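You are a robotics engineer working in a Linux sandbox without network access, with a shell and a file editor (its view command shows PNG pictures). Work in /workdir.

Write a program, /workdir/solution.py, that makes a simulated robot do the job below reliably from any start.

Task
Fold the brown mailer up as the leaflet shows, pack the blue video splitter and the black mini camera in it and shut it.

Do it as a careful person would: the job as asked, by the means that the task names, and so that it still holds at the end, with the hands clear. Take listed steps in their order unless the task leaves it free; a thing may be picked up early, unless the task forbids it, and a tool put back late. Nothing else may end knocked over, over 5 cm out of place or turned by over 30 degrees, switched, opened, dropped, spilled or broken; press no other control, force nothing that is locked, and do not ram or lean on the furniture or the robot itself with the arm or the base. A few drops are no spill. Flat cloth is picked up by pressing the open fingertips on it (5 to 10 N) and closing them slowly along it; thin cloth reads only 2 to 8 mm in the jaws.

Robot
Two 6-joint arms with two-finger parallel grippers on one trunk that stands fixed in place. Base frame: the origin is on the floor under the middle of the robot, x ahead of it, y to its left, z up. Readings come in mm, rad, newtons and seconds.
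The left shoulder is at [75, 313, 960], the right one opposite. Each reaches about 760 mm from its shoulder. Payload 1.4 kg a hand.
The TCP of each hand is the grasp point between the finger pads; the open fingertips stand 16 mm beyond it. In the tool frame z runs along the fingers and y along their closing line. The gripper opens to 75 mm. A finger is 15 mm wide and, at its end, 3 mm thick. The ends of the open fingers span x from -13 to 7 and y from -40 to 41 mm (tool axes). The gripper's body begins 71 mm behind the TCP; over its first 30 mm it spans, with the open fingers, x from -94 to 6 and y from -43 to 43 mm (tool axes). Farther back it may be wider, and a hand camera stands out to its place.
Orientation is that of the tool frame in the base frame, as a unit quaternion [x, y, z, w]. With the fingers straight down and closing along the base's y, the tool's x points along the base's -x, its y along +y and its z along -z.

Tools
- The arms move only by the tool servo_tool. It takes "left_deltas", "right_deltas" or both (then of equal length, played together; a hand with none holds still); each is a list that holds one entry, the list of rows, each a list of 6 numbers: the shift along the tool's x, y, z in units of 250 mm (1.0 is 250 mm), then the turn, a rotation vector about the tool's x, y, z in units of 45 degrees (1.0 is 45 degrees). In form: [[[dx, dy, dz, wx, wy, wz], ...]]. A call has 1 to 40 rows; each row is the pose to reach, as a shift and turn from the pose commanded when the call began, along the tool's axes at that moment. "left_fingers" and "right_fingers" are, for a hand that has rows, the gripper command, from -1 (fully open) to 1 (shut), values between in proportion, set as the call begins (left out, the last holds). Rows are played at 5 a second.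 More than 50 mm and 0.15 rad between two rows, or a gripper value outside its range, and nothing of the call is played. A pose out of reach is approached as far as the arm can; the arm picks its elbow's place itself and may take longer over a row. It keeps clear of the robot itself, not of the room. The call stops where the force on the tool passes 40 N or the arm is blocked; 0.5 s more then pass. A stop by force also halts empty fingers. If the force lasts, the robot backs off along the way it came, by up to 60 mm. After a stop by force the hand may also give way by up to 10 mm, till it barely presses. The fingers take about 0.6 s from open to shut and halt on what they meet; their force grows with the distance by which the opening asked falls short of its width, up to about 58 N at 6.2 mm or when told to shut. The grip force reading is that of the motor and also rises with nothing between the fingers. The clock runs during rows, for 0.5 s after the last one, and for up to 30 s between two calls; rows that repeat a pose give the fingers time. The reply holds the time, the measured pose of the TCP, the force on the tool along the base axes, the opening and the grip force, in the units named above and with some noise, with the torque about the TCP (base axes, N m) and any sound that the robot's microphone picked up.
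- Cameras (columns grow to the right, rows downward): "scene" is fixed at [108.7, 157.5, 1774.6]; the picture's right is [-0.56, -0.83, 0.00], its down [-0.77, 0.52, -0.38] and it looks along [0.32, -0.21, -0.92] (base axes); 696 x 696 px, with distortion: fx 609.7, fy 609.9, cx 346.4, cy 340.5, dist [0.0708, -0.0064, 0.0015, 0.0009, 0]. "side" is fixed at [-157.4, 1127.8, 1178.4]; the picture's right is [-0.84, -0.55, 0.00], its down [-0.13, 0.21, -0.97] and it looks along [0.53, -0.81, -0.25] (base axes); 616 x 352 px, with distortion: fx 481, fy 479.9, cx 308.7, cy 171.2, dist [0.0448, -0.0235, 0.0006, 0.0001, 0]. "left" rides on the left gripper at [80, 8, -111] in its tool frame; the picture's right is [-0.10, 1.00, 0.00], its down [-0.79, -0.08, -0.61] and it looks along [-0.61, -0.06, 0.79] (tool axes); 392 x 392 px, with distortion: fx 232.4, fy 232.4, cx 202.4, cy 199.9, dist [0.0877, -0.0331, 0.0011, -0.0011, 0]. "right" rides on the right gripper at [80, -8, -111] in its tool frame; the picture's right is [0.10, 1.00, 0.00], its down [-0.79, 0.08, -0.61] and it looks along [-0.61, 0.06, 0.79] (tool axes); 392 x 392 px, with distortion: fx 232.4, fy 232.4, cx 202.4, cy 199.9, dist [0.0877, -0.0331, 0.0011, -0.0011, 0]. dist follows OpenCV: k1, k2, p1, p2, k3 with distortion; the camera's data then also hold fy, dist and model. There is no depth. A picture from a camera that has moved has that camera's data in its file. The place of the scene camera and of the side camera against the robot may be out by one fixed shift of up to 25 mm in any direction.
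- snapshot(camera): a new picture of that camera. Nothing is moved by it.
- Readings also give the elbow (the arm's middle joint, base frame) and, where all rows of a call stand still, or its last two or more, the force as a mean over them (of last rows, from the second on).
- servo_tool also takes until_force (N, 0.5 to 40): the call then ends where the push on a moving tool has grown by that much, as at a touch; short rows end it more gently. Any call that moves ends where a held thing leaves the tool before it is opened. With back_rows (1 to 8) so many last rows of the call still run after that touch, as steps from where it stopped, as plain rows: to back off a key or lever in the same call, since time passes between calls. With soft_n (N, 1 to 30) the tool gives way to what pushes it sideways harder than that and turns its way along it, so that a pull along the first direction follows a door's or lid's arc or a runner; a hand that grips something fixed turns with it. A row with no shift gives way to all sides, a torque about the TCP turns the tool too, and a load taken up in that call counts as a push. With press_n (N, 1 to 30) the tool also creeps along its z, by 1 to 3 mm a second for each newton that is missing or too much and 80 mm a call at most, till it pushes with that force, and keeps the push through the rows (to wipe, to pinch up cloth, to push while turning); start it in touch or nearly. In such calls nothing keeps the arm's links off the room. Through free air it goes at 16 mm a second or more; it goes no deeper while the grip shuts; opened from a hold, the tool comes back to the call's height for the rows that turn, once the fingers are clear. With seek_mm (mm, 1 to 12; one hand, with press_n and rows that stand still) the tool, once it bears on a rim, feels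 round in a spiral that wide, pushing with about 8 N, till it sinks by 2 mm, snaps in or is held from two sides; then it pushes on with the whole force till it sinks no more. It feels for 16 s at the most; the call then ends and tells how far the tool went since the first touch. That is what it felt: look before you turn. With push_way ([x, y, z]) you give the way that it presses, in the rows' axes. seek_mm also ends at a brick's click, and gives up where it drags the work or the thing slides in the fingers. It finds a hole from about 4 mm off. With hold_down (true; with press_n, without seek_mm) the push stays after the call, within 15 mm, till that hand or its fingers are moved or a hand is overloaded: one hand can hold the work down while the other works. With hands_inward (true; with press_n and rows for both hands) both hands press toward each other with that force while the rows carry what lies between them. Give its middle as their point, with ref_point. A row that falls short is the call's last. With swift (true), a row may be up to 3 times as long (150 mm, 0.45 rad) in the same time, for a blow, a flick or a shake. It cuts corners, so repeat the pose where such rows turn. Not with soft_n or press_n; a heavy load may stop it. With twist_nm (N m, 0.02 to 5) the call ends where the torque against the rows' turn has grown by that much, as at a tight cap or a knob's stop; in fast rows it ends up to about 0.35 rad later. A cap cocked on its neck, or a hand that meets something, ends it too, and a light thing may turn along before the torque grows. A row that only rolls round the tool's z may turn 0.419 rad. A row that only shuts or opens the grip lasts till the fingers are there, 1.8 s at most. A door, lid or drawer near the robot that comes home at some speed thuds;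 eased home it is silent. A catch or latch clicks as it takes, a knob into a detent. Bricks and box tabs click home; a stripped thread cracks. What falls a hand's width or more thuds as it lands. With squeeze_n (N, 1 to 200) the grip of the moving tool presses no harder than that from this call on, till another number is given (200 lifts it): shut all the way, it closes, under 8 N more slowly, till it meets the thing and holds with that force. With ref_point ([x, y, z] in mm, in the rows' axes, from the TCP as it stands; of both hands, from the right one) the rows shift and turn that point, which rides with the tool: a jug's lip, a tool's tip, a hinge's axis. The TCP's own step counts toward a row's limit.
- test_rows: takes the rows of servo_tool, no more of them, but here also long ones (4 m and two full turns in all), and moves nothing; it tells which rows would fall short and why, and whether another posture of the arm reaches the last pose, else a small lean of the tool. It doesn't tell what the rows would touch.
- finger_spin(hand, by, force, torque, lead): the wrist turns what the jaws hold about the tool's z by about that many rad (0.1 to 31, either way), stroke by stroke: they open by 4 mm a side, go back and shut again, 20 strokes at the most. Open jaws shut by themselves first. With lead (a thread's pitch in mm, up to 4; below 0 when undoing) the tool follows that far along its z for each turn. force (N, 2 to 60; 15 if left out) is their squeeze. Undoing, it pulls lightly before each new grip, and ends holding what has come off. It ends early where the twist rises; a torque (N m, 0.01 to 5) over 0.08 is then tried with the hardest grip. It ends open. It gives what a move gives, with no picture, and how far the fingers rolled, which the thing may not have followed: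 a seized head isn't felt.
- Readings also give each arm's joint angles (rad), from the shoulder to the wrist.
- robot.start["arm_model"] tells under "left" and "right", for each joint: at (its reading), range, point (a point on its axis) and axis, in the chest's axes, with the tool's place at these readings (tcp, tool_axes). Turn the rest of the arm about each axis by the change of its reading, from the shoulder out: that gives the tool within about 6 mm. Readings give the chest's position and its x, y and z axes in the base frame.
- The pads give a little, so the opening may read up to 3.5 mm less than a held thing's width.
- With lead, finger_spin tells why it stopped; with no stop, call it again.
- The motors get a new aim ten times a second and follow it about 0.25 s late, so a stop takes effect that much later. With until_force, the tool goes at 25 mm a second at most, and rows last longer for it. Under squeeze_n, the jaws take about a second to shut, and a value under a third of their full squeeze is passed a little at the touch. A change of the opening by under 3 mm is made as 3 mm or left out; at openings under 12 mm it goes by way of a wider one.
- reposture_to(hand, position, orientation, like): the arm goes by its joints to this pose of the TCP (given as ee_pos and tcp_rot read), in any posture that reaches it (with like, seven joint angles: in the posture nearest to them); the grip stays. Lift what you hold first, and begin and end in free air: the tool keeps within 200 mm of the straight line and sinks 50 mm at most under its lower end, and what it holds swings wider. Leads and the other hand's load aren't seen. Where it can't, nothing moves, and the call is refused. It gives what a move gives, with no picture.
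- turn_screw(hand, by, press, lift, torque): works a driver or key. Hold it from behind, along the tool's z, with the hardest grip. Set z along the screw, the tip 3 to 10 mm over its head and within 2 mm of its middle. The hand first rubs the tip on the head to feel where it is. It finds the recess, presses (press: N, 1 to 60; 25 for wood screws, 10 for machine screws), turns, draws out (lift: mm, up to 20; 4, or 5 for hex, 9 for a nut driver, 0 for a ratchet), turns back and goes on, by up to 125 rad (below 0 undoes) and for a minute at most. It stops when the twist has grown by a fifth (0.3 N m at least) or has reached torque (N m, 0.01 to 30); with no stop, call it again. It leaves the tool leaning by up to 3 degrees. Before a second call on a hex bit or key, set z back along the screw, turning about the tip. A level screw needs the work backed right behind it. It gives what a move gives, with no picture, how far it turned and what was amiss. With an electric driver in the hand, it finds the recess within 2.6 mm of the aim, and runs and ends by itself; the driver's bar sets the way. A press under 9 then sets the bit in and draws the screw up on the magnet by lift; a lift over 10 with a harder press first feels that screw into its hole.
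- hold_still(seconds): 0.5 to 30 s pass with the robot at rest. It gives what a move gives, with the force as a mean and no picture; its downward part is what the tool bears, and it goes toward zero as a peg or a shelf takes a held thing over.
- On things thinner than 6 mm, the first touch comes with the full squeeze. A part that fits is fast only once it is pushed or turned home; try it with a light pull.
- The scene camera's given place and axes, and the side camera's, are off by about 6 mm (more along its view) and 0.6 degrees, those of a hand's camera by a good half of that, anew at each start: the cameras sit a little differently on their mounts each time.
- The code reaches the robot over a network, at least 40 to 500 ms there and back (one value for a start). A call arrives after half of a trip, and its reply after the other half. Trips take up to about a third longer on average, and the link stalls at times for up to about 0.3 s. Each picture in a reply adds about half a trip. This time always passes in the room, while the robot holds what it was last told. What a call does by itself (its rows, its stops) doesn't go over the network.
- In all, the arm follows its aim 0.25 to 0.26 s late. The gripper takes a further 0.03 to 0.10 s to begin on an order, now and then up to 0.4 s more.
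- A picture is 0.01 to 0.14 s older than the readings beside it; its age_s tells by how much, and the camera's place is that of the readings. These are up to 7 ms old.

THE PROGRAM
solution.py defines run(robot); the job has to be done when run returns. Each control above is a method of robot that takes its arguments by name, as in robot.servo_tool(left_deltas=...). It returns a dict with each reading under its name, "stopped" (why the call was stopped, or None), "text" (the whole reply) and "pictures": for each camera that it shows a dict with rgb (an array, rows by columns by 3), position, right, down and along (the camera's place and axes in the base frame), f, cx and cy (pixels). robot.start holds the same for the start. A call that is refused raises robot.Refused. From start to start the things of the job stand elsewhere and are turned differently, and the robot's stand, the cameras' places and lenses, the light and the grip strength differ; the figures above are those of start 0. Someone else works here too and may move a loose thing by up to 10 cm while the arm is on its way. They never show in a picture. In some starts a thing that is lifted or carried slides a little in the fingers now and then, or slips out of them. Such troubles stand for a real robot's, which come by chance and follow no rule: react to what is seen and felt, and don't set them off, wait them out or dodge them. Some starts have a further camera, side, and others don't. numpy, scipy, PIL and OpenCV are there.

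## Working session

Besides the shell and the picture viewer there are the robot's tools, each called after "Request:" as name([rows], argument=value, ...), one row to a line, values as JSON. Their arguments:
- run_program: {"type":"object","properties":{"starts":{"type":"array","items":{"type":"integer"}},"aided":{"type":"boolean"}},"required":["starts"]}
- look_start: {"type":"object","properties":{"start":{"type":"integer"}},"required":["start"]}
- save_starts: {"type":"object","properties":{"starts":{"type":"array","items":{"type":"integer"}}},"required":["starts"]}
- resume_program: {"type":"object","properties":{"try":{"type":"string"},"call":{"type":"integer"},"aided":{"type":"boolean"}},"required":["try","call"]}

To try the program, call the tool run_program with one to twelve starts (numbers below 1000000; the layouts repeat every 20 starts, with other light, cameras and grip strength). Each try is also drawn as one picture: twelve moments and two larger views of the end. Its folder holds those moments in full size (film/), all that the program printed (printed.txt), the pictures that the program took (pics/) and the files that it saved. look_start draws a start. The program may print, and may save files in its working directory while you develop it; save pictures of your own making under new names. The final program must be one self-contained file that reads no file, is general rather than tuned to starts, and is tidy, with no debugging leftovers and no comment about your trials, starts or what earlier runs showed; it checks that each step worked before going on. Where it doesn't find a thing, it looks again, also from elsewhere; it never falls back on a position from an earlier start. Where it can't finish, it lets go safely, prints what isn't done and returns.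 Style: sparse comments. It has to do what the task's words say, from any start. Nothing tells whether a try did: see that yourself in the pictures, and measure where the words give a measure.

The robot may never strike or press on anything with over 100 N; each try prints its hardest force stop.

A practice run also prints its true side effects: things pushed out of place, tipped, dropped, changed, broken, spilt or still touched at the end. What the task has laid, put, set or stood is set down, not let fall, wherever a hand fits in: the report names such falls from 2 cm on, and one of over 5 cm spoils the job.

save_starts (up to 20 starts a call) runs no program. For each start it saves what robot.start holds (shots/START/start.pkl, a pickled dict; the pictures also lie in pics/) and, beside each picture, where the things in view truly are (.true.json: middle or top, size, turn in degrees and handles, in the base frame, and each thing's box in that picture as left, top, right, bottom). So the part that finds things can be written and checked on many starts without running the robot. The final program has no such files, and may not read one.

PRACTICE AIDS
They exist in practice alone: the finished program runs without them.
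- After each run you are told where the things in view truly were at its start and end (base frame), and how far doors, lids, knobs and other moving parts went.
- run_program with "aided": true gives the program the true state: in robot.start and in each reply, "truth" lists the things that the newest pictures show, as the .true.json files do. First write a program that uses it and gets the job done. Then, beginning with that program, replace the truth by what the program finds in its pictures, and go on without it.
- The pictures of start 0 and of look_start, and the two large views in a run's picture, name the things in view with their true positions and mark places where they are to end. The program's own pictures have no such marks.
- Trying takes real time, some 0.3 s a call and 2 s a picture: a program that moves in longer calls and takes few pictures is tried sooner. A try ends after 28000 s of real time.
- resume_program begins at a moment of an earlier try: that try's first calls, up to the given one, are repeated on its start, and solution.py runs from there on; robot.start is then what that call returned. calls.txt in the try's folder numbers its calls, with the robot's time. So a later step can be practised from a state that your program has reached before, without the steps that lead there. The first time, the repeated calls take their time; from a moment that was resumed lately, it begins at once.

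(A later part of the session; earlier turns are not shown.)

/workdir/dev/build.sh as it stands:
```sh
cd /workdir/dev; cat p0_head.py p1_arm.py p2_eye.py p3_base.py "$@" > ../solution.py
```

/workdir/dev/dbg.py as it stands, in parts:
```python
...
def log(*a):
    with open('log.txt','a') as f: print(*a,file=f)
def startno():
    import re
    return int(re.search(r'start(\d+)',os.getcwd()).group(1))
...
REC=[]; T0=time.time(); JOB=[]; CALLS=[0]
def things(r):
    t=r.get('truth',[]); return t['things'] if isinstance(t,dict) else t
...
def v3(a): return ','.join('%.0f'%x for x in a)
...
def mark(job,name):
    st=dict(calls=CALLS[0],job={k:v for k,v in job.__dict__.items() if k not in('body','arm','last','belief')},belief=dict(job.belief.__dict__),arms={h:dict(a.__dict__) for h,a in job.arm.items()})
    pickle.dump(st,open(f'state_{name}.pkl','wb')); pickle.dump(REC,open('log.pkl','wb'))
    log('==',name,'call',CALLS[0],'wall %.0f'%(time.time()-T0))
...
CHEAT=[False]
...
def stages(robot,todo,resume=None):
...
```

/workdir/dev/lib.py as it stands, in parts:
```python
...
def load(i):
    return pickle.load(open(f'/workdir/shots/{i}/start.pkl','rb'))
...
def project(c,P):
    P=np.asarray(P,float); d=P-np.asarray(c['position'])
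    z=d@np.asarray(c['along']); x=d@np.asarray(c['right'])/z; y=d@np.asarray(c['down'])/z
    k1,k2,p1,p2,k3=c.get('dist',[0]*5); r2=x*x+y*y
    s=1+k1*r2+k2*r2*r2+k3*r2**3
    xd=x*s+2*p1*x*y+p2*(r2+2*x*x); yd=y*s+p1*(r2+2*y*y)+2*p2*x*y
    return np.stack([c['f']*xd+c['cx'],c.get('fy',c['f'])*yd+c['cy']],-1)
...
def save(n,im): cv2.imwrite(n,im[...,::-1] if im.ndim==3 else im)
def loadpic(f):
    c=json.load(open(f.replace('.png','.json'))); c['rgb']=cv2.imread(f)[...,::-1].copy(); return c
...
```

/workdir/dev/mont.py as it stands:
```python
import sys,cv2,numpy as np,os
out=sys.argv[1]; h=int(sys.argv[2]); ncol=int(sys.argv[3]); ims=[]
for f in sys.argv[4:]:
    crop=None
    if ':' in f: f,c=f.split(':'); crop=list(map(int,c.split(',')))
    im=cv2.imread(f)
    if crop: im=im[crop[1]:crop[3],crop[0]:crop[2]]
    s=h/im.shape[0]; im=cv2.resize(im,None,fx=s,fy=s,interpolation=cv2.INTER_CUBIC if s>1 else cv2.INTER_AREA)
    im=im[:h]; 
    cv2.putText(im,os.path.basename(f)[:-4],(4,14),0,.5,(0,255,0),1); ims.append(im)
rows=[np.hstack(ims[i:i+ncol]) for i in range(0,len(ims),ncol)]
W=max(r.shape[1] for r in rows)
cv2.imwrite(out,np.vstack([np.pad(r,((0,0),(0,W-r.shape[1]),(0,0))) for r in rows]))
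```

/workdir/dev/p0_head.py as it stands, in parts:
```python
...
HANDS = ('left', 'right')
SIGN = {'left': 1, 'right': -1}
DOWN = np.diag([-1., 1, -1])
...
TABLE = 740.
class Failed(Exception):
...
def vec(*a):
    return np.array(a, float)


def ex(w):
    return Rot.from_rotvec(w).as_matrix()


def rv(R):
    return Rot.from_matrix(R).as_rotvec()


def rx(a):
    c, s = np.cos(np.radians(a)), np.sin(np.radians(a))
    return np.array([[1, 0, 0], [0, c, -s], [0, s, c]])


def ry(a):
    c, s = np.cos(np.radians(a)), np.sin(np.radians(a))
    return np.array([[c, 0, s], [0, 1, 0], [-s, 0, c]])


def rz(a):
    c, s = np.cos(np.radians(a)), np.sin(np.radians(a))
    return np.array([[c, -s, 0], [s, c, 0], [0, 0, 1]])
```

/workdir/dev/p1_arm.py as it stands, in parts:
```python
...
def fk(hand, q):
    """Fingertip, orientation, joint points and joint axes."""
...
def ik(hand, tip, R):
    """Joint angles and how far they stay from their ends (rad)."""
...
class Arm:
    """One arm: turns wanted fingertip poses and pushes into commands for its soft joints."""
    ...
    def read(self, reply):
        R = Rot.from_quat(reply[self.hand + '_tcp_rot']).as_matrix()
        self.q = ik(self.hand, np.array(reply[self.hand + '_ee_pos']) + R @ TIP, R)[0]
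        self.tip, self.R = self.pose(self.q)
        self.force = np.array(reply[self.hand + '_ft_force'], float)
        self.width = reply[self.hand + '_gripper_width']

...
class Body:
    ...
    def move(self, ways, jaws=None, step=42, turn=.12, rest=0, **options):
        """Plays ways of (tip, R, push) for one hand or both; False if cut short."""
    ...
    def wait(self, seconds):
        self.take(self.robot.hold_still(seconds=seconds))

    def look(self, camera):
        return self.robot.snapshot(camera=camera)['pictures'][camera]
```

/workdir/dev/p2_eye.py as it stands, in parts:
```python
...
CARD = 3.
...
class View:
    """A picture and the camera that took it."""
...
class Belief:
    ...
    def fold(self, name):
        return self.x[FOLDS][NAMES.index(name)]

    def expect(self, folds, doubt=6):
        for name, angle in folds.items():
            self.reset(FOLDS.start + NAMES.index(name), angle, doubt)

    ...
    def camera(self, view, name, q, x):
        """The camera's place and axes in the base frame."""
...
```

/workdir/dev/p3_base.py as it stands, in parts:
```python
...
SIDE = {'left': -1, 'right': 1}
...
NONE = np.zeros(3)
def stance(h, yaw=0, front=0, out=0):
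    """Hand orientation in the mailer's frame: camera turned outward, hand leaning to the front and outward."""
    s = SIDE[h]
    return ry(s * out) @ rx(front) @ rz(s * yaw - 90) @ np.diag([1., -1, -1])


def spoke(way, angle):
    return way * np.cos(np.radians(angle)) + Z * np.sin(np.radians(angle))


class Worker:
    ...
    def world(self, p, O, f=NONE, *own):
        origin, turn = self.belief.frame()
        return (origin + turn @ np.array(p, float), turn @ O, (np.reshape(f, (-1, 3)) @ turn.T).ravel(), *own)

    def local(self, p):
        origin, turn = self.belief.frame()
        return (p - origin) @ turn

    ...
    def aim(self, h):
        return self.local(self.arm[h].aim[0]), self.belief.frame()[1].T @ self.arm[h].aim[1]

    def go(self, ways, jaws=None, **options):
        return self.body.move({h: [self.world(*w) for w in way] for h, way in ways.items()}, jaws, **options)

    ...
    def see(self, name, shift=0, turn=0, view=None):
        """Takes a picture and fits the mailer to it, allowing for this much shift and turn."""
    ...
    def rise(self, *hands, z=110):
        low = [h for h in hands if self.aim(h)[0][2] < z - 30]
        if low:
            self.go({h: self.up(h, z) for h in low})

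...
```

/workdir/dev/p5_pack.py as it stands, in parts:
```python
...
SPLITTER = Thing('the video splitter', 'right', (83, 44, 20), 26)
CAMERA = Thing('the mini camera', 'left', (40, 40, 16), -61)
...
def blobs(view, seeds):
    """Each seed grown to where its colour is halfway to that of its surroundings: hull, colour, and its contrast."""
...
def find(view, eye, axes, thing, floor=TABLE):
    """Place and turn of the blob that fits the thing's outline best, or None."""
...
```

```bash
cd /workdir/dev; cat >> p5_pack.py <<'E'


def grasp(azimuth, pitch=0, roll=0):
    """Hand orientation with its camera toward this azimuth, leaning that way by pitch and sideways by roll."""
    return rz(azimuth + 180) @ rx(roll) @ ry(-pitch) @ DOWN


HAND = vec((7, 40, -25, 3), (7, -40, -25, 3), (-42, 44, -45, 3), (-42, -44, -45, 3), (0, 44, -95, 8), (0, -44, -95, 8),
           (-88, 44, -95, 8), (-88, -44, -95, 8), (50, 0, -135, 12), (97, 0, -135, 22))
OPEN_BOX = vec(((-110, -61, 0), (110, 61, 72)), ((-158, 52, 70), (158, 68, 185)), ((-95, 52, 185), (95, 68, 247)))


def distance(points, boxes):
    return np.linalg.norm(np.maximum(0, np.maximum(boxes[:, :1] - points, points - boxes[:, 1:])), axis=2).min(0)


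class Packer(Folder):
    folded = False

    def room(self, h, tip, R):
        """Least distance of the arm from the furniture and the mailer, or its shortfall in reach, in mm."""
        q, margin = ik(h, tip, R)
        _, _, elbow, knuckle, wrist, _ = fk(h, q)[2]
        points = np.r_[tip + HAND[:, :3] @ R.T, [wrist], np.linspace(knuckle, elbow, 6)]
        solid = vec(((-300, -900, 0), (163, 900, 855)), ((330, -2000, 0), (900, self.edge - 30, 955)), ((0, -900, 0), (900, 900, 725)))
        gap = distance(points, solid)
        if self.folded:
            gap = np.minimum(gap, distance(self.local(points), OPEN_BOX))
        return min((gap - np.r_[HAND[:, 3], 50, [42] * 6]).min(), 200 * margin)

    def route(self, h, tip, R, jaws=None):
        """Takes a hand to this pose, straight or by way of a point beside the mailer."""
        start, s = self.arm[h].aim[:2], SIDE[h]

        def least(way):
            legs = zip([start] + way, way)
            return min(self.room(h, a[0] + (b[0] - a[0]) * k, a[1] @ ex(rv(a[1].T @ b[1]) * k))
                       for a, b in legs for k in np.linspace(.125, 1, 8))
        ways = [[(tip, R)]] + [[self.world((u * s, v, z), stance(h, yaw, 10))[:2], (tip, R)]
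                               for z in (125, 270) for u, v in ((235, -10), (245, 60), (200, -30)) for yaw in (40, 0, 80)]
        enough = min(self.room(h, tip, R) - 3, 12)
        way = next((way for way in ways if least(way) > enough), None) or max(ways, key=least)
        return self.body.move({h: [(*pose, NONE) for pose in way]}, jaws and {h: jaws}, rest=1)

    def park(self, *hands):
        for h in hands:
            self.rise(h, z=125)
            self.route(h, vec(240, 290 * SIGN[h], 990), DOWN, 75)

    def spot(self, name, thing, floor=TABLE):
        view = View(self.body.look(name))
        q = self.arm[name].q if name in HANDS else None
        return find(view, *self.belief.camera(view, name, q, self.belief.x), thing, floor)

    def locate(self, thing):
        h = thing.hand
        place = self.spot('scene', thing)
        if place is None:
            self.park(*HANDS)
            place = self.spot('scene', thing)
        for u, v, front in ((220, 60, 35), (220, -10, 0), (110, -10, 0)):
            if place is None:
                self.route(h, *self.world((u * SIDE[h], v, 270), stance(h, 0, front))[:2], 75)
                place = self.spot(h, thing)
        if place is None:
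            raise Failed(thing.name + ' was not found')
        return place

    def grip_pose(self, place, R, jaws):
        z = 1.5 + jaws / 2 * abs(R[2, 1]) + 7 * abs(R[2, 0])
        return vec(place[0], place[1], TABLE + z) + (7 * R[:, 2] + 3 * R[:, 0]) * (1, 1, 0)

    def choose_grip(self, thing, place):
        """The most upright grasp that has room: azimuth, pitch and roll."""
        h, options = thing.hand, []
        for azimuth in place[2] + np.arange(0, 360, 180 if thing is SPLITTER else 90):
            for pitch in range(5, 41, 5):
                for roll in (0, 6, -6, 12, -12, 18, -18) if thing is SPLITTER else (0,):
                    R = grasp(azimuth, pitch, roll)
                    tip = self.grip_pose(place, R, 62)
                    room = min(self.room(h, tip - back * R[:, 2], R) for back in (0, 65))
                    options.append((pitch + 2.5 * abs(roll) + 4 * max(16 - room, 0), (azimuth, pitch, roll)))
        return min(options)[1]

    def holds(self, h):
        return 10 < self.arm[h].width < 56

    def pick(self, thing, place):
        """Takes the thing and returns the grasp's pitch, or None."""
        h = thing.hand
        for _ in range(4):
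            azimuth, pitch, roll = self.choose_grip(thing, place)
            R, jaws = grasp(azimuth, pitch, roll), 64 if roll else 75
            self.route(h, self.grip_pose(place, R, jaws) - 65 * R[:, 2], R, jaws)
            seen = self.spot(h, thing)
            if seen is None:
                return None
            turn, place, off = (seen[2] - azimuth + 45) % 90 - 45, seen, np.linalg.norm((seen - place)[:2])
            if off < 25 and abs(turn) < 12:
                break
        R = grasp(azimuth + turn, pitch, roll)
        tip = self.grip_pose(place, R, jaws)
        self.body.move({h: [(tip - 35 * R[:, 2], R, NONE), (tip - 6 * R[:, 2], R, NONE, 15), (tip, R, -Z, 6)]}, rest=1)
        self.go({}, {h: 0}, rest=3)
        self.held = self.arm[h].R.T @ (vec(place[0], place[1], TABLE) - self.arm[h].tip) * (1, 0, 1)
        self.body.move({h: [(tip + 25 * Z, R, NONE, 12), (tip + 55 * Z - 45 * R[:, 2], grasp(azimuth + turn, pitch), NONE)]}, step=25)
        return pitch if self.holds(h) else None

    def put(self, h, foot, O):
        """Sets the held thing down with its foot at this place of the mailer's frame; False if it was lost on the way."""
        tip = foot - O @ self.held
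        self.route(h, *self.world(tip + 112 * Z, O)[:2])
        if self.holds(h) and foot[2]:
            self.see(h, 3, 1)
            self.go({h: [(tip + 100 * Z, O)]})
        if self.holds(h):
            self.go({h: [(tip + 18 * Z, O), (tip + 2 * Z, O, NONE, 6), (tip, O, -4 * Z)]}, step=20, rest=2)
        placed = self.holds(h)
        self.go({h: [(self.tip(h), O)]}, {h: 57}, rest=3)
        self.go({h: [(self.tip(h) + 30 * Z, O, NONE, 15), (tip + 125 * Z, O)]}, rest=1)
        return placed

    def pack(self, thing):
        h, s = thing.hand, SIDE[thing.hand]
        place = None
        for _ in range(7):
            place = self.locate(thing) if place is None else place
            pitch, place = self.pick(thing, place), None
            if pitch is None:
                self.park(h)
            elif pitch > 20:
                if self.put(h, vec(215 * s, 0, 0), stance(h, 25) @ ry(pitch)):
                    place = np.r_[self.world((215 * s, 0, 0), DOWN)[0][:2], self.belief.x[2] + 90 + 25 * s]
            elif self.put(h, vec(thing.berth, 3, CARD), stance(h, 90, 0, pitch)):
                self.spot(h, thing, TABLE + CARD)
                return
        raise Failed(thing.name + ' is not packed')
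E
cat > p6_lid.py <<'E'


# ---------------------------------------------------------------- shutting

HINGE = vec(0, 59, 69.5)
LID = 114.3


class Closer(Packer):
    def on_wing(self, h, lid, wing, point):
        """A point given from a wing's crease (out, behind, along), and the wing's turn."""
        s = SIDE[h]
        turn = rx(lid) @ rz(-s * wing)
        return HINGE + 97 * s * U + turn @ (vec(*point) * (s, 1, 1)), turn

    def wing_pose(self, h, wing, back=0):
        p, turn = self.on_wing(h, self.belief.fold('lid'), wing, (36, 0, 72))
        O = turn @ stance(h, 90, 0, 43)
        return p - back * O[:, 2], O

    def take_wing(self, h):
        self.route(h, *self.world(*self.wing_pose(h, 0, 60))[:2], 50)
        self.see(h, 3, 1)
        self.go({h: [self.wing_pose(h, 0, 40), self.wing_pose(h, 0)]}, step=20)
        self.go({}, {h: 0}, rest=3)

    def crease_flap(self):
        h = 'left'
        self.take_wing('right')
        self.go({'right': [(*self.wing_pose('right', 0), -3 * Z)]})
        O = lambda a: stance(h, 90, np.interp(a, (90, 200), (10, 25)), 35)
        hinge = HINGE + rx(self.belief.fold('lid')) @ (35, 0, LID)
        self.go({h: [((-120, -20, 200), O(90)), ((-20, 30, 290), O(90)), (hinge + (0, 25, 95), O(90))]}, {h: 0})
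        for angles in (np.linspace(90, 135, 4), np.linspace(150, 180, 3), (192, 205)):
            rows = [(hinge + 46 * spoke(V, a) + 4 * spoke(V, a - 90), O(a), min((a - 90) / 8, 4.2) * spoke(V, a + 90)) for a in angles]
            lead = [(rows[0][0] + 20 * V, O(90))] if angles[0] == 90 else []
            self.go({h: lead + rows, 'right': [(*self.wing_pose('right', 0), -rows[-1][2] * V - 3 * Z)]}, step=15, rest=1)
        self.go({h: [(hinge + (0, -62, 10), O(200)), (hinge + (-60, -75, 60), O(200))], 'right': [self.wing_pose('right', 0)]})
        self.belief.expect({'flap': 55}, 6)

    def crease_wings(self):
        self.take_wing('left')
        for angles in ((15, 30, 45), (60, 76), (60, 40)):
            self.go({h: [self.wing_pose(h, w) for w in angles] for h in HANDS}, rest=2)
        self.go({}, {h: 18 for h in HANDS}, rest=1)
        self.go({h: [self.wing_pose(h, 38, 45)] for h in HANDS})
        self.belief.expect({h + ' wing': 36 for h in HANDS}, 6)

    def tuck_wings(self):
        def row(h, lid, wing, gap=4, push=0):
            p, turn = self.on_wing(h, lid, wing, (40, gap, 80))
            return p, stance(h, 0, 20 + lid / 2, 32), -push * turn[:, 1] + min(lid / 15, 1) * vec(0, -.7, -1.2)
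        start, wing = self.belief.fold('lid'), {h: self.belief.fold(h + ' wing') for h in HANDS}
        self.go({h: [(row(h, start, wing[h], 22)[0] + 55 * Z + 20 * SIDE[h] * U, row(h, start, 0)[1])] for h in HANDS}, {h: 0 for h in HANDS})
        self.go({h: [row(h, start, wing[h], 22), row(h, start, wing[h])] + [row(h, start, w, 4, (w - 36) / 14) for w in (55, 70)]
                 for h in HANDS}, step=15, rest=1)
        self.go({h: [row(h, start, w, 4, 3) for w in (85, 98)] for h in HANDS}, step=10, rest=1)
        self.go({h: [row(h, lid, 98, 4, 3.2) for lid in (10, 20, 30)] for h in HANDS}, step=12, rest=1)
        self.go({h: [row(h, lid, 98, 4, 3.2) for lid in (40, 52)] for h in HANDS}, step=12, rest=1)
        self.go({h: [row(h, 52, 90, 25)[:2], (row(h, 52, 90, 45)[0] + 60 * Z, stance(h, 0, 25, 25))] for h in HANDS}, step=20)
        self.belief.expect({h + ' wing': 90 for h in HANDS}, 3)
        self.belief.expect({'lid': 42}, 6)

    def cage(self, lid, flap):
        """The left hand astride the lid's front corner: its pose, and its opening."""
        corner = HINGE + rx(lid) @ (-15, 0, LID)
        front, rear = corner + rx(lid + flap) @ (0, 1.5, 39), corner + rx(lid) @ (0, 1.5, -28)
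        chord = rear - front
        return ((front + rear) / 2, stance('left', 90, np.degrees(np.arctan2(chord[2], chord[1]))), rx(lid) @ -V), np.linalg.norm(chord)

    def tuck_flap(self):
        h = 'left'
        (p, O, f), width = self.cage(47, 60)
        self.go({'right': [((230, -40, 130), stance('right', 30, 10, 10))], h: [((-100, -20, 215), stance(h, 60, 5)), (p + 65 * Z, O)]}, {h: width + 6}, rest=1)
        self.see(h, 3, 1)
        self.go({h: [(p + 25 * Z, O), (p, O, 2 * f)]}, step=10, rest=1)
        for lid, flap in ((48, 75), (48, 90), (48, 103), (48, 116)):
            (p, O, f), width = self.cage(lid, flap)
            self.go({h: [(p, O, 2.5 * f)]}, {h: width}, rest=1)
        for lid in (57, 66):
            (p, O, f), width = self.cage(lid, 116)
            self.go({h: [(p, O, 3 * f)]}, step=6, rest=1)
        self.go({}, {h: width + 10}, rest=1)
        self.go({h: [(p - 45 * O[:, 2] + 15 * Z, O)]}, step=15)

    def press_lid(self):
        h, O = 'left', stance('left', 90, 10, 10)
        at = lambda lid, force=0, over=3: (HINGE + rx(lid) @ (0, over, 95), O, -force * Z)
        self.go({h: [at(64, 0, 40), at(64)] + [at(lid, 4) for lid in (72, 80, 88)] + [at(90, 10)]}, {h: 0}, step=12, rest=4)
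        self.go({h: [at(90, 0, 15), at(90, 0, 90)]}, step=20)
        self.body.wait(3)
E
cat > m7.py <<'E'
class Job(Closer): pass
CHEAT[0]=True
SHY={0:578,1:478,2:578,3:528,4:528,5:528,6:478,7:528,8:528,9:428,10:578,11:428,12:578,13:428,14:578,15:528,16:528,17:528,18:478,19:528}
_spot=Packer.spot
def _sp(self,name,thing,floor=TABLE):
    dry='dry' in os.getcwd()
    x=None if dry else _spot(self,name,thing,floor)
    t=[t for t in things(self.body.robot.start if dry else REC[-1]['r']) if t['name'].endswith(thing.name[4:])]
    if dry: return vec(*t[0]['centre'][:2],t[0]['yaw']) if not hasattr(self,'staged') or self.staged[0] is not thing else self.staged[1]
    log('  SPOT',name,thing.name,None if x is None else v3(x),'%.2f'%find.score,'true',[(v3(t['centre']),t['yaw'],t['tilt']) for t in t],'local',None if x is None else v3(self.local(np.r_[x[:2],740])))
    return x
Packer.spot=_sp
_cg=Packer.choose_grip
def _c(self,thing,place):
    g=_cg(self,thing,place); R=grasp(*g); log('  GRIP',v3(g),'room %.0f'%self.room(thing.hand,self.grip_pose(place,R,62),R))
    if 'dry' in os.getcwd(): print('   grip',thing.name,v3(place),v3(g),'room %.0f'%self.room(thing.hand,self.grip_pose(place,R,62),R))
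    return g
Packer.choose_grip=_c
if 'dry' in os.getcwd() or 1:
    _h=Packer.holds; Packer.holds=lambda s,h:'dry' in os.getcwd() or _h(s,h)
    _pk=Packer.pick
    def _p(s,thing,place):
        s.staged=(thing,place); return _pk(s,thing,place)
    Packer.pick=_p
def snap(j,*cams):
    for c in cams: j.body.look(c)
def setup(j):
    j.edge=SHY[startno()%20]-786; j.folded=True
    if 'dry' in os.getcwd():
        j.belief.x[:3]=(385,j.edge+345,-90); j.go({h:[((105*SIDE[h],-10,125),stance(h,0,35))] for h in HANDS})
TODO=[('end',setup),('park',lambda j:j.park(*HANDS)),('splitter',lambda j:(j.pack(SPLITTER),j.park('right'))),('camera',lambda j:(j.pack(CAMERA),j.route('left',*j.world((-215,-20,150),stance('left',60,10,20))[:2]))),
 ('flap',lambda j:j.crease_flap()),('wings',lambda j:j.crease_wings()),('tuckw',lambda j:j.tuck_wings()),('tuckf',lambda j:j.tuck_flap()),('press',lambda j:j.press_lid())]
def run(robot): stages(robot,TODO,('021_start13','end'))
E
sh build.sh p4_fold.py p5_pack.py p6_lid.py dbg.py m7.py; python3 dry.py 13 0 4
```

```text
   grip the video splitter 643,-294,-82 98,15,12 room 18
   pick:18 right margin 0.00 row 4 [0.03, 1.32, 0.25, 1.46, 1.83, 1.46] [604.0, -281.0, 840.0]
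   route:12 right margin 0.00 row 3 [0.11, 1.26, 0.25, 1.48, 1.8, 1.06] [585.0, -240.0, 870.0]Traceback (most recent call last):
  File "<string>", line 1194, in stages
  File "<string>", line 1157, in mark
_pickle.PicklingError: Can't pickle <class '__main__.Thing'>: attribute lookup Thing on __main__ failed

During handling of the above exception, another exception occurred:

Traceback (most recent call last):
  File "/workdir/dev/dry.py", line 54, in <module>
    f=Fake(i); G['run'](f); print('start',i,'time',round(f.t),'calls',f.n)
               ~~~~~~~~^^^
  File "<string>", line 1229, in run
  File "<string>", line 1196, in stages
  File "<string>", line 1157, in mark
_pickle.PicklingError: Can't pickle <class '__main__.Thing'>: attribute lookup Thing on __main__ failed
```

```bash
cd /workdir/dev; python3 - <<'E'
s=open('p5_pack.py').read()
s=s.replace("[(tip + 25 * Z, R, NONE, 12), (tip + 55 * Z - 45 * R[:, 2], grasp(azimuth + turn, pitch), NONE)]","[(tip + 8 * Z - 12 * R[:, 2], R, NONE, 10), (tip - 65 * R[:, 2], R, NONE)]")
open('p5_pack.py','w').write(s)
s=open('dbg.py').read()
s=s.replace("'last','belief')","'last','belief','staged')")
open('dbg.py','w').write(s)
s=open('m7.py').read()
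s=s.replace("    Packer.pick=_p\n","    Packer.pick=_p\n    _put=Packer.put\n    def _pt(s,h,foot,O):\n        s.staged=(s.staged[0],np.r_[s.world(foot,DOWN)[0][:2],s.belief.x[2]+90+25*SIDE[h]]); return _put(s,h,foot,O)\n    Packer.put=_pt\n")
open('m7.py','w').write(s)
E
sh build.sh p4_fold.py p5_pack.py p6_lid.py dbg.py m7.py; python3 dry.py 13 0 4
```

```text
   grip the video splitter 643,-294,-82 98,15,12 room 18
   grip the mini camera 660,191,100 190,30,0 room 35
   route:12 left margin 0.02 row 9 [0.32, 1.12, 0.71, 1.52, 1.62, -0.06] [460.0, 180.0, 843.0]
   put:8 left margin 0.02 row 1 [0.34, 1.17, 0.86, 1.52, 1.62, -0.09] [418.0, 187.0, 804.0]
   put:11 left margin 0.02 row 1 [0.34, 1.22, 0.89, 1.52, 1.62, -0.09] [402.0, 192.0, 785.0]
   grip the mini camera 385,202,-25 65,5,0 room 21
   route:12 left margin 0.02 row 1 [0.35, 0.94, 1.0, 1.52, 1.63, -0.12] [411.0, 187.0, 870.0]
   tuck_wings:10 left platform 10
   tuck_wings:10 right platform 10
   tuck_flap:3 left margin 0.02 row 16 [0.83, 0.95, 0.56, 1.52, 1.47, -0.76] [389.0, -39.0, 945.0]
   tuck_flap:5 left margin 0.02 row 2 [0.83, 0.86, 0.81, 1.52, 1.47, -0.76] [359.0, -6.0, 926.0]
start 13 time 152 calls 66
   grip the video splitter 634,-148,117 117,25,12 room 16
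   route:12 right margin 0.00 row 9 [0.42, 1.32, 0.25, 1.51, 1.6, 0.57] [507.0, -77.0, 841.0]
   put:8 right margin 0.00 row 8 [0.56, 1.6, 0.24, 1.51, 1.52, 0.11] [427.0, -52.0, 720.0]
   put:10 right margin 0.00 row 0 [0.56, 1.57, 0.25, 1.51, 1.51, 0.11] [431.0, -48.0, 729.0]
   put:11 right margin 0.00 row 4 [0.56, 1.32, 0.25, 1.51, 1.51, 0.11] [469.0, -24.0, 845.0]
   grip the video splitter 385,-78,25 205,20,0 room 17
   route:12 right margin 0.00 row 0 [0.57, 1.29, 0.25, 1.51, 1.54, 0.13] [471.0, -23.0, 856.0]
   grip the mini camera 640,245,-14 166,25,0 room 8
   put:11 left margin 0.02 row 4 [-0.01, 0.83, 1.18, 1.52, 1.75, -0.4] [397.0, 348.0, 887.0]
   grip the mini camera 385,352,-25 245,5,0 room 25
   tuck_wings:10 left platform 6
   tuck_wings:10 right platform 10
   tuck_wings:11 left platform 14
start 0 time 176 calls 74
   grip the video splitter 674,-166,27 207,35,0 room 29
   route:12 right margin 0.00 row 5 [0.34, 1.34, 0.25, 1.51, 1.58, -0.11] [524.0, -143.0, 834.0]
   put:8 right margin 0.00 row 8 [0.48, 1.66, 0.25, 1.51, 1.55, 0.04] [436.0, -99.0, 693.0]
   put:10 right margin 0.00 row 0 [0.48, 1.64, 0.25, 1.51, 1.54, 0.04] [441.0, -97.0, 701.0]
   put:11 right margin 0.00 row 2 [0.48, 1.51, 0.25, 1.51, 1.54, 0.04] [467.0, -83.0, 755.0]
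   grip the video splitter 385,-128,25 205,20,0 room 17
   route:12 right margin 0.00 row 0 [0.48, 1.35, 0.25, 1.51, 1.55, 0.04] [492.0, -71.0, 829.0]
   grip the mini camera 668,292,23 203,30,0 room 35
   route:12 left margin 0.02 row 10 [0.13, 0.96, 1.05, 1.52, 1.73, -0.28] [416.0, 294.0, 856.0]
   put:8 left margin 0.02 row 0 [0.13, 1.01, 1.09, 1.52, 1.73, -0.28] [402.0, 295.0, 837.0]
   put:11 left margin 0.02 row 4 [0.13, 0.95, 1.01, 1.52, 1.73, -0.28] [429.0, 292.0, 866.0]
   grip the mini camera 385,302,-25 65,5,0 room 21
   tuck_wings:10 left platform 8
   tuck_wings:10 right platform 11
   tuck_wings:11 left platform 12
start 4 time 168 calls 74
```

```bash
cd /workdir/dev; python3 - <<'E'
s=open('p5_pack.py').read()
s=s.replace("stance(h, 25) @ ry(pitch)","stance(h, 25) @ ry(-pitch)")
open('p5_pack.py','w').write(s)
s=open('p6_lid.py').read()
s=s.replace("stance(h, 0, 20 + lid / 2, 32)","stance(h, 0, 20, 32)")
s=s.replace("return ((front + rear) / 2, stance('left', 90, np.degrees(np.arctan2(chord[2], chord[1]))), rx(lid) @ -V), np.linalg.norm(chord)",
"O = rx(np.degrees(np.arctan2(chord[2], chord[1]))) @ stance('left', 90, 0, 18)\n        return ((front + rear) / 2, O, rx(lid) @ -V), np.linalg.norm(chord)")
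s=s.replace("stance(h, 60, 5))","stance(h, 60, 10, 15))")
open('p6_lid.py','w').write(s)
E
sh build.sh p4_fold.py p5_pack.py p6_lid.py dbg.py m7.py; python3 dry.py 13 0 4
```

```text
   grip the video splitter 643,-294,-82 98,15,12 room 18
   grip the mini camera 660,191,100 190,30,0 room 35
   grip the mini camera 385,202,-25 65,5,0 room 21
start 13 time 153 calls 66
   grip the video splitter 634,-148,117 117,25,12 room 16
   grip the video splitter 385,-78,25 205,20,0 room 17
   grip the mini camera 640,245,-14 166,25,0 room 8
   grip the mini camera 385,352,-25 245,5,0 room 25
start 0 time 177 calls 74
   grip the video splitter 674,-166,27 207,35,0 room 29
   grip the video splitter 385,-128,25 205,20,0 room 17
   grip the mini camera 668,292,23 203,30,0 room 35
   grip the mini camera 385,302,-25 65,5,0 room 21
start 4 time 165 calls 74
```

Request:
resume_program(try="021_start13", call=150, aided=true)

```text
start 13: the program ran to its end; ended at 458 s after 59 calls; force stops 0; side effects: none; picture: runs/022_start13/film.png
truly, at the start (base frame, mm): brown mailer middle [376.0, 4.0, 741.0], turned -97.0 degrees; blue video splitter middle [643.0, -294.0, 750.0], turned -82.0 degrees; brown mailer inside top [380.0, 3.0, 743.0], turned -97.0 degrees; black mini camera middle [660.0, 191.0, 751.0], turned 100.0 degrees; folded work shorts middle [408.0, 428.0, 764.0], turned -89.0 degrees; folded work shorts middle [402.0, 419.0, 748.0], turned -91.0 degrees; top tool cabinet drawer middle [551.0, -750.0, 872.0], slid to 0.0 (shut 0.0, open 375.0); brown mailer left inner wall middle [403.0, 219.0, 741.0], turned to 0.0 degrees (shut 90.0, open 0.0); second tool cabinet drawer middle [551.0, -750.0, 779.0], slid to 0.0 (shut 0.0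, open 375.0); brown mailer right inner wall middle [348.0, -211.0, 741.0], turned to 0.0 degrees (shut 90.0, open 0.0); brown mailer left wall top middle [398.0, 182.0, 741.0], turned to 0.0 degrees (shut 90.0, open 0.0); brown mailer right wall top middle [353.0, -175.0, 741.0], turned to 0.0 degrees (shut 90.0, open 0.0); third tool cabinet drawer middle [551.0, -750.0, 685.0], slid to 0.0 (shut 0.0, open 375.0); brown mailer left front ear middle [301.0, 146.0, 741.0], turned to -0.0 degrees (shut 90.0, open 0.0); brown mailer left outer wall middle [394.0, 145.0, 741.0], turned to -0.0 degrees (shut 90.0, open 0.0); brown mailer right outer wall middle [358.0, -137.0, 741.0], turned to -0.0 degrees (shut 90.0, open 0.0)
truly, at the end (base frame, mm): brown mailer middle [392.0, -11.0, 741.0], turned -84.0 degrees; blue video splitter middle [424.0, -18.0, 753.0], turned 92.0 degrees; brown mailer inside top [396.0, -11.0, 743.0], turned -84.0 degrees; black mini camera middle [375.0, 203.0, 751.0], turned 69.0 degrees; brown mailer left lid wing middle [443.0, 117.0, 867.0], turned to -1.3 degrees (shut 90.0, open 0.0); brown mailer right lid wing middle [466.0, -127.0, 867.0], turned to -0.8 degrees (shut 90.0, open 0.0); brown mailer right wall top middle [402.0, -116.0, 810.0], turned to 90.2 degrees (shut 90.0, open 0.0); brown mailer left wall top middle [382.0, 94.0, 810.0], turned to 88.6 degrees (shut 90.0, open 0.0); brown mailer right front ear middle [370.0, -119.0, 774.0], turned to 89.5 degrees (shut 90.0, open 0.0); brown mailer left front ear middle [349.0, 90.0, 774.0], turned to 89.5 degrees (shut 90.0, open 0.0); brown mailer right outer wall middle [403.0, -119.0, 776.0], turned to 89.6 degrees (shut 90.0, open 0.0); brown mailer right inner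 wall middle [402.0, -112.0, 776.0], turned to 89.2 degrees (shut 90.0, open 0.0); brown mailer left outer wall middle [381.0, 97.0, 776.0], turned to 89.6 degrees (shut 90.0, open 0.0); folded work shorts middle [408.0, 428.0, 764.0], turned -89.0 degrees; brown mailer left inner wall middle [382.0, 90.0, 776.0], turned to 90.8 degrees (shut 90.0, open 0.0); folded work shorts middle [402.0, 419.0, 748.0], turned -91.0 degrees
truly, parts that move: top tool cabinet drawer slides from 0 (shut) to 375 (open) mm: 0 at the start, 0 to 0 on the way, 0 at the end; brown mailer left inner wall turns from 90 (shut) to 0 (open) degrees: 0 at the start, 0 to 112.5 on the way, 90.8 at the end; second tool cabinet drawer slides from 0 (shut) to 375 (open) mm: 0 at the start, 0 to 0 on the way, 0 at the end; brown mailer right inner wall turns from 90 (shut) to 0 (open) degrees: 0 at the start, 0 to 106.3 on the way, 89.2 at the end; brown mailer left wall top turns from 90 (shut) to 0 (open) degrees: 0 at the start, 0 to 89.1 on the way, 88.6 at the end; brown mailer right wall top turns from 90 (shut) to 0 (open) degrees: 0 at the start, 0 to 98.1 on the way, 90.2 at the end; third tool cabinet drawer slides from 0 (shut) to 375 (open) mm: 0 at the start, 0 to 0 on the way, 0 at the end; brown mailer left front ear turns from 90 (shut) to 0 (open) degrees: -0 at the start, -0 to 94 on the way, 89.5 at the end
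```

```bash
cd /workdir/runs/022_start13; cut -c1-170 log.txt | sed -E 's/ (lbe|lfe|liw|low|lwt|rbe|rfe|riw|row|rwt|bw|fw)=(8[89]|9[012])//g' | head -60; ls pics; cd /workdir; python3 dev/mont.py /tmp/a.png 392 4 $(ls runs/022_start13/pics/*.png | head -12)
```

```text
== end call 150 wall 223
== park call 150 wall 223
route:12 #151 324s L -314,-120,250 e-2,-0,-0 F0,-3,-2 w74/0 @388,-11,-87
rise:3 #152 326s R 108,-8,127 e-0,0,2 F1,0,-2 w36/0 @388,-11,-87
route:12 #153 328s R 266,-158,248 e-0,-1,-2 F-0,-0,0 w75/0 @388,-11,-87
== splitter call 153 wall 230
  SPOT scene the video splitter 628,-296,97 0.88 true [('643,-294,750', -82.0, 0)] local 297,230,0
  GRIP 97,15,12 room 18
route:12 #155 332s R 276,217,71 e-3,-0,-1 F-0,-7,-1 w64/0 @388,-11,-87
  SPOT right the video splitter 636,-300,98 0.94 true [('643,-294,750', -82.0, 0)] local 301,238,0
pick:15 #157 335s R 300,238,8 e-0,-1,-2 F0,-4,1 w64/0 @388,-11,-87
pick:16 #158 337s R 300,238,10 e-0,-1,0 F-0,5,4 w44/59 @388,-11,-87
pick:18 #159 339s R 284,222,67 e-0,-3,-4 F-0,6,-2 w44/58 @388,-11,-87
route:12 #160 346s R 26,-1,121 e-2,-4,-4 F1,0,-1 w44/59 @388,-11,-87
  see right OK 72 129 pose 374.5,-12.6,-86.1 moved -5.0,1.5,0.3 f=90 b=89 lo=90 lt=89 li=89 ro=90 rt=90 ri=89
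put:6 #162 348s R 28,0,107 e1,-3,-6 F1,-2,0 w44/59 @388,-11,-87
   TEXT ['the right forearm leant on something, up to 12 N', 'stopped in row 9 (right hand): the arm was blocked; the commanded pose is now the measured one']
put:8 #163 350s R 11,34,39 e0,0,0 F-2,2,-3 w44/58 @392,-11,-85 tilt 9
put:10 #164 352s R 5,42,54 e-6,7,15 F2,-3,0 w57/0 @394,-11,-84 tilt 12
put:11 #165 355s R 23,7,151 e-4,4,13 F-1,4,0 w57/0 @392,-11,-84
  SPOT right the video splitter None 0.65 true [('424,-18,753', 92.0, 0)] local None
route:12 #167 360s R 268,-157,249 e0,-4,-1 F-1,1,-1 w75/0 @392,-11,-84
== camera call 167 wall 284
  SPOT scene the mini camera 644,188,10 0.89 true [('660,191,751', 100.0, 0)] local -182,283,0
  GRIP 190,25,0 room 29
route:12 #169 366s L -178,255,62 e1,-0,-1 F-2,-6,-1 w74/0 @392,-11,-84
  SPOT left the mini camera 648,188,9 0.95 true [('660,191,751', 100.0, 0)] local -182,287,0
pick:15 #171 369s L -175,308,43 e7,21,38 F-0,-3,10 w74/0 @392,-11,-84
pick:16 #172 371s L -184,283,4 e-2,-4,-1 F-0,-2,3 w39/58 @392,-11,-84
pick:18 #173 373s L -181,252,55 e-2,-7,-8 F3,10,-0 w39/59 @392,-11,-84
   TEXT ['heard: thud', 'stopped in row 12 (left hand): the held thing left the tool; the commanded pose is now the measured one']
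route:12 #174 376s L -216,-5,116 e0,0,0 F1,1,1 w0/21 @392,-11,-84
put:10 #175 378s L -216,-5,115 e-0,0,-1 F-1,-2,0 w57/0 @392,-11,-84
put:11 #176 380s L -218,-6,124 e-1,-3,-4 F-1,-3,-1 w57/0 @392,-11,-84
  SPOT scene the mini camera None 0.65 true [('375,203,751', 69.0, 0)] local None
route:12 #178 383s L -312,-115,250 e-1,-1,-0 F-0,1,-3 w75/0 @392,-11,-84
route:12 #179 384s R 267,-154,249 e-0,-1,-1 F1,-2,-1 w75/0 @392,-11,-84
  SPOT scene the mini camera 361,201,60 0.86 true [('375,203,751', 69.0, 0)] local -214,1,0
  GRIP 60,5,0 room 24
route:12 #181 390s L -222,4,65 e-1,-2,-2 F-1,-3,0 w75/0 @392,-11,-84
  SPOT left the mini camera None 0.65 true [('375,203,751', 69.0, 0)] local None
rise:3 #183 392s L -220,7,127 e1,2,2 F-0,0,-2 w75/0 @392,-11,-84
route:12 #184 396s L -311,-114,252 e0,-1,2 F-0,-1,-3 w75/0 @392,-11,-84
  SPOT scene the mini camera 361,202,59 0.87 true [('375,203,751', 69.0, 0)] local -215,1,0
  GRIP 59,5,0 room 25
route:12 #186 402s L -221,3,65 e-0,-3,-2 F-0,-2,0 w75/0 @392,-11,-84
  SPOT left the mini camera None 0.65 true [('375,203,751', 69.0, 0)] local None
rise:3 #188 404s L -221,5,126 e0,-0,1 F-0,-0,-2 w75/0 @392,-11,-84
route:12 #189 409s L -313,-114,251 e-2,-0,1 F1,-0,-1 w75/0 @392,-11,-84
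  SPOT scene the mini camera 361,202,59 0.86 true [('375,203,751', 69.0, 0)] local -215,1,0
  GRIP 59,5,0 room 25
route:12 #191 414s L -223,2,65 e-2,-3,-2 F-1,-2,0 w75/0 @392,-11,-84
  SPOT left the mini camera None 0.65 true [('375,203,751', 69.0, 0)] local None
rise:3 #193 416s L -221,6,128 e0,0,3 F0,0,-2 w75/0 @392,-11,-84
route:12 #194 421s L -312,-114,251 e-1,-0,1 F1,-1,-3 w75/0 @392,-11,-84
  SPOT scene the mini camera 361,201,60 0.86 true [('375,203,751', 69.0, 0)] local -214,1,0
  GRIP 60,5,0 room 24
route:12 #196 426s L -221,3,65 e-0,-2,-2 F-1,-3,0 w75/0 @392,-11,-84
  SPOT left the mini camera None 0.65 true [('375,203,751', 69.0, 0)] local None
rise:3 #198 428s L -219,6,128 e2,1,3 F1,2,-0 w75/0 @392,-11,-84
191_scene.json
191_scene.png
193_right.json
193_right.png
199_right.json
199_right.png
204_right.json
204_right.png
206_scene.json
206_scene.png
208_left.json
208_left.png
216_scene.json
216_scene.png
219_scene.json
219_scene.png
221_left.json
221_left.png
224_scene.json
224_scene.png
226_left.json
226_left.png
229_scene.json
229_scene.png
231_left.json
231_left.png
234_scene.json
234_scene.png
236_left.json
236_left.png
239_scene.json
239_scene.png
241_left.json
241_left.png
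244_scene.json
244_scene.png
246_left.json
246_left.png
```

View /tmp/a.png

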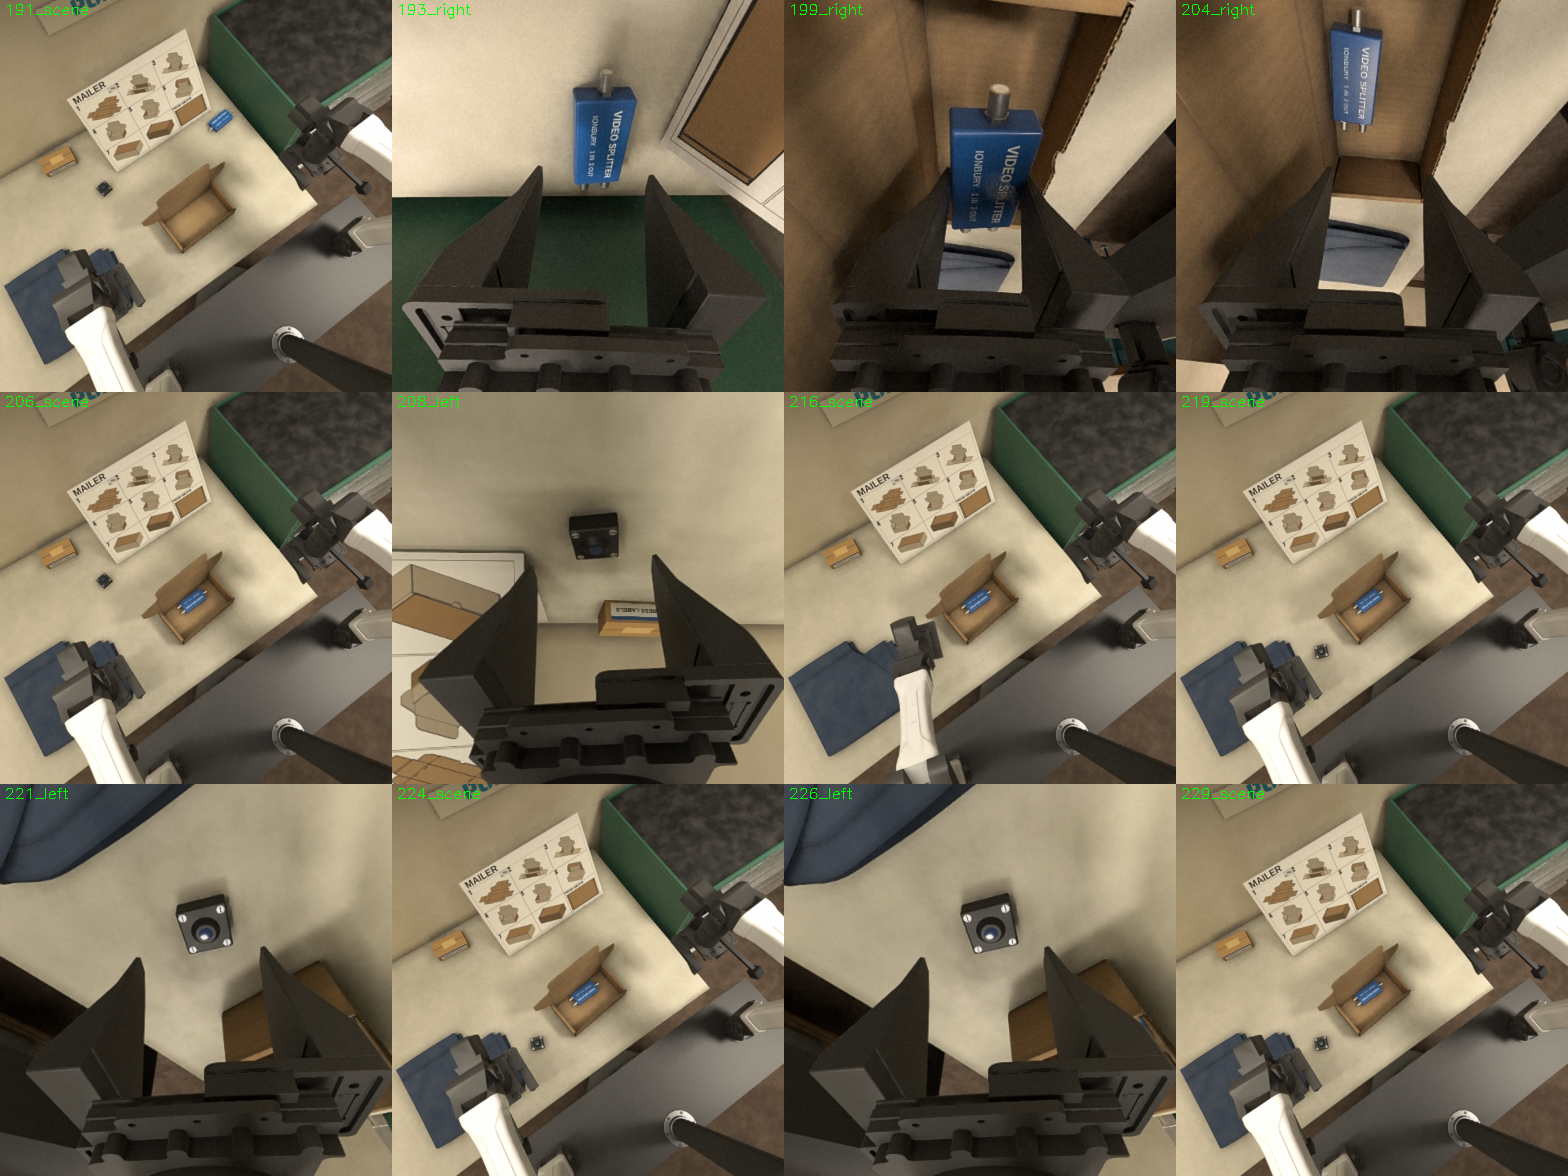

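```bash
cd /workdir/dev; cat > t9.py <<'E'
from lib import *
G={}; exec(''.join(open(f'/workdir/dev/{f}.py').read() for f in('p0_head','p1_arm','p2_eye','p3_base','p4_fold','p5_pack')),G); globals().update(G)
ims=[]
for i,cam,h in((0,'side','left'),(1,'side','left'),(1,'scene','left'),(2,'scene','right'),(9,'scene','left'),(5,'side','left')):
    S=load(i); c=S['pictures'][cam]; a=Arm(h,S); tip,R,P,A=fk(h,a.q); w=P[4]; ax=SIGN[h]*A[4]; side=A[1]; up=np.cross(ax,side)
    k=4; c0=project(c,w).astype(int); x0,y0=max(c0[0]-75,0),max(c0[1]-70,0)
    im=cv2.resize((255*(c['rgb'][y0:y0+150,x0:x0+150]/255.)**.55).astype(np.uint8),None,fx=k,fy=k,interpolation=cv2.INTER_CUBIC); im=np.pad(im,((0,600-im.shape[0]),(0,600-im.shape[1]),(0,0)))
    D=lambda p,col:cv2.circle(im,tuple(((project(c,p)-(x0,y0)+.5)*k).astype(int)),2,col,-1)
    for L,col in((0,(255,0,0)),(50,(0,255,0)),(100,(0,255,255))):
        for t in np.linspace(0,6.28,24): D(w+ax*L+30*(np.cos(t)*side+np.sin(t)*up),col)
    for p in (tip,P[3],tip+R@HAND[-1,:3]): D(p,(255,255,0))
    ims.append(im)
save('/tmp/a.png',np.vstack([np.hstack(ims[:3]),np.hstack(ims[3:])]))
c=loadpic('/workdir/runs/022_start13/pics/221_left.png'); v=View(c); top=v.rgb.max(2)
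print(np.percentile(top,85),v.rgb[125:165:6,185:230:8].max(2),v.warm[125:165:6,185:230:8].round(1))
for hull,col,con in blobs(v,(top < .42 * np.percentile(top, 85)) & (v.warm < .5)): print(hull.mean(0),cv2.contourArea(hull),col,con)
c=loadpic('/workdir/runs/022_start13/pics/204_right.png'); v=View(c)
for hull,col,con in blobs(v,v.warm<-.5): print(hull.mean(0),cv2.contourArea(hull),col,con)
E
python3 t9.py
```

```text
172.96504 [[ 37.287148  38.588326  70.00015   78.70174  216.0121    74.21393 ]
 [122.40079   81.74943   80.08919   80.718025  81.550125  70.83593 ]
 [145.21413   82.52679   26.950062  27.681189  67.107704  76.80501 ]
 [ 87.17447   26.038128  77.35071   74.2367    27.2138    77.67446 ]
 [ 85.15742   29.88858   81.09067   77.894455  27.401018  79.25134 ]
 [ 69.29482   83.04855  121.5671    81.63499   80.50633  134.52603 ]
 [123.75535  100.81546   88.86497   88.320114  85.84464  151.74988 ]] [[ 0.3  0.2  0.1  0.2  0.   0.2]
 [ 0.1  0.1  0.1  0.1  0.1  0.2]
 [ 0.1  0.1  0.2  0.2  0.1  0.1]
 [ 0.1  0.2  0.1  0.   0.2  0.1]
 [ 0.1  0.2 -0.3 -0.5  0.2  0.1]
 [ 0.2  0.1  0.1  0.   0.1  0.1]
 [ 0.2  0.1  0.1  0.1  0.1  0.1]]
[[84.94738 60.52631]] 11754.14026367426 [51.46621  57.377678 63.93006 ] 1.2416149
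[[359.43753 219.43752]] 2142.5410119630396 [60.38988  53.22261  37.800373] 1.3843478
[[ 33.138462 194.78459 ]] 436.7402289962629 [28.213253 21.890652 14.914372] 0.86967134
[[ 48.236362 204.49088 ]] 251.44017120357603 [28.195961 21.875319 15.152289] 0.8146499
[[ 31.173334 229.04    ]] 1289.940572092517 [7.074231  4.0617514 1.8894075] 2.0854928
[[387.33334 334.46667]] 93.42017944343388 [43.8884   59.298595 40.88112 ] 2.274765
```

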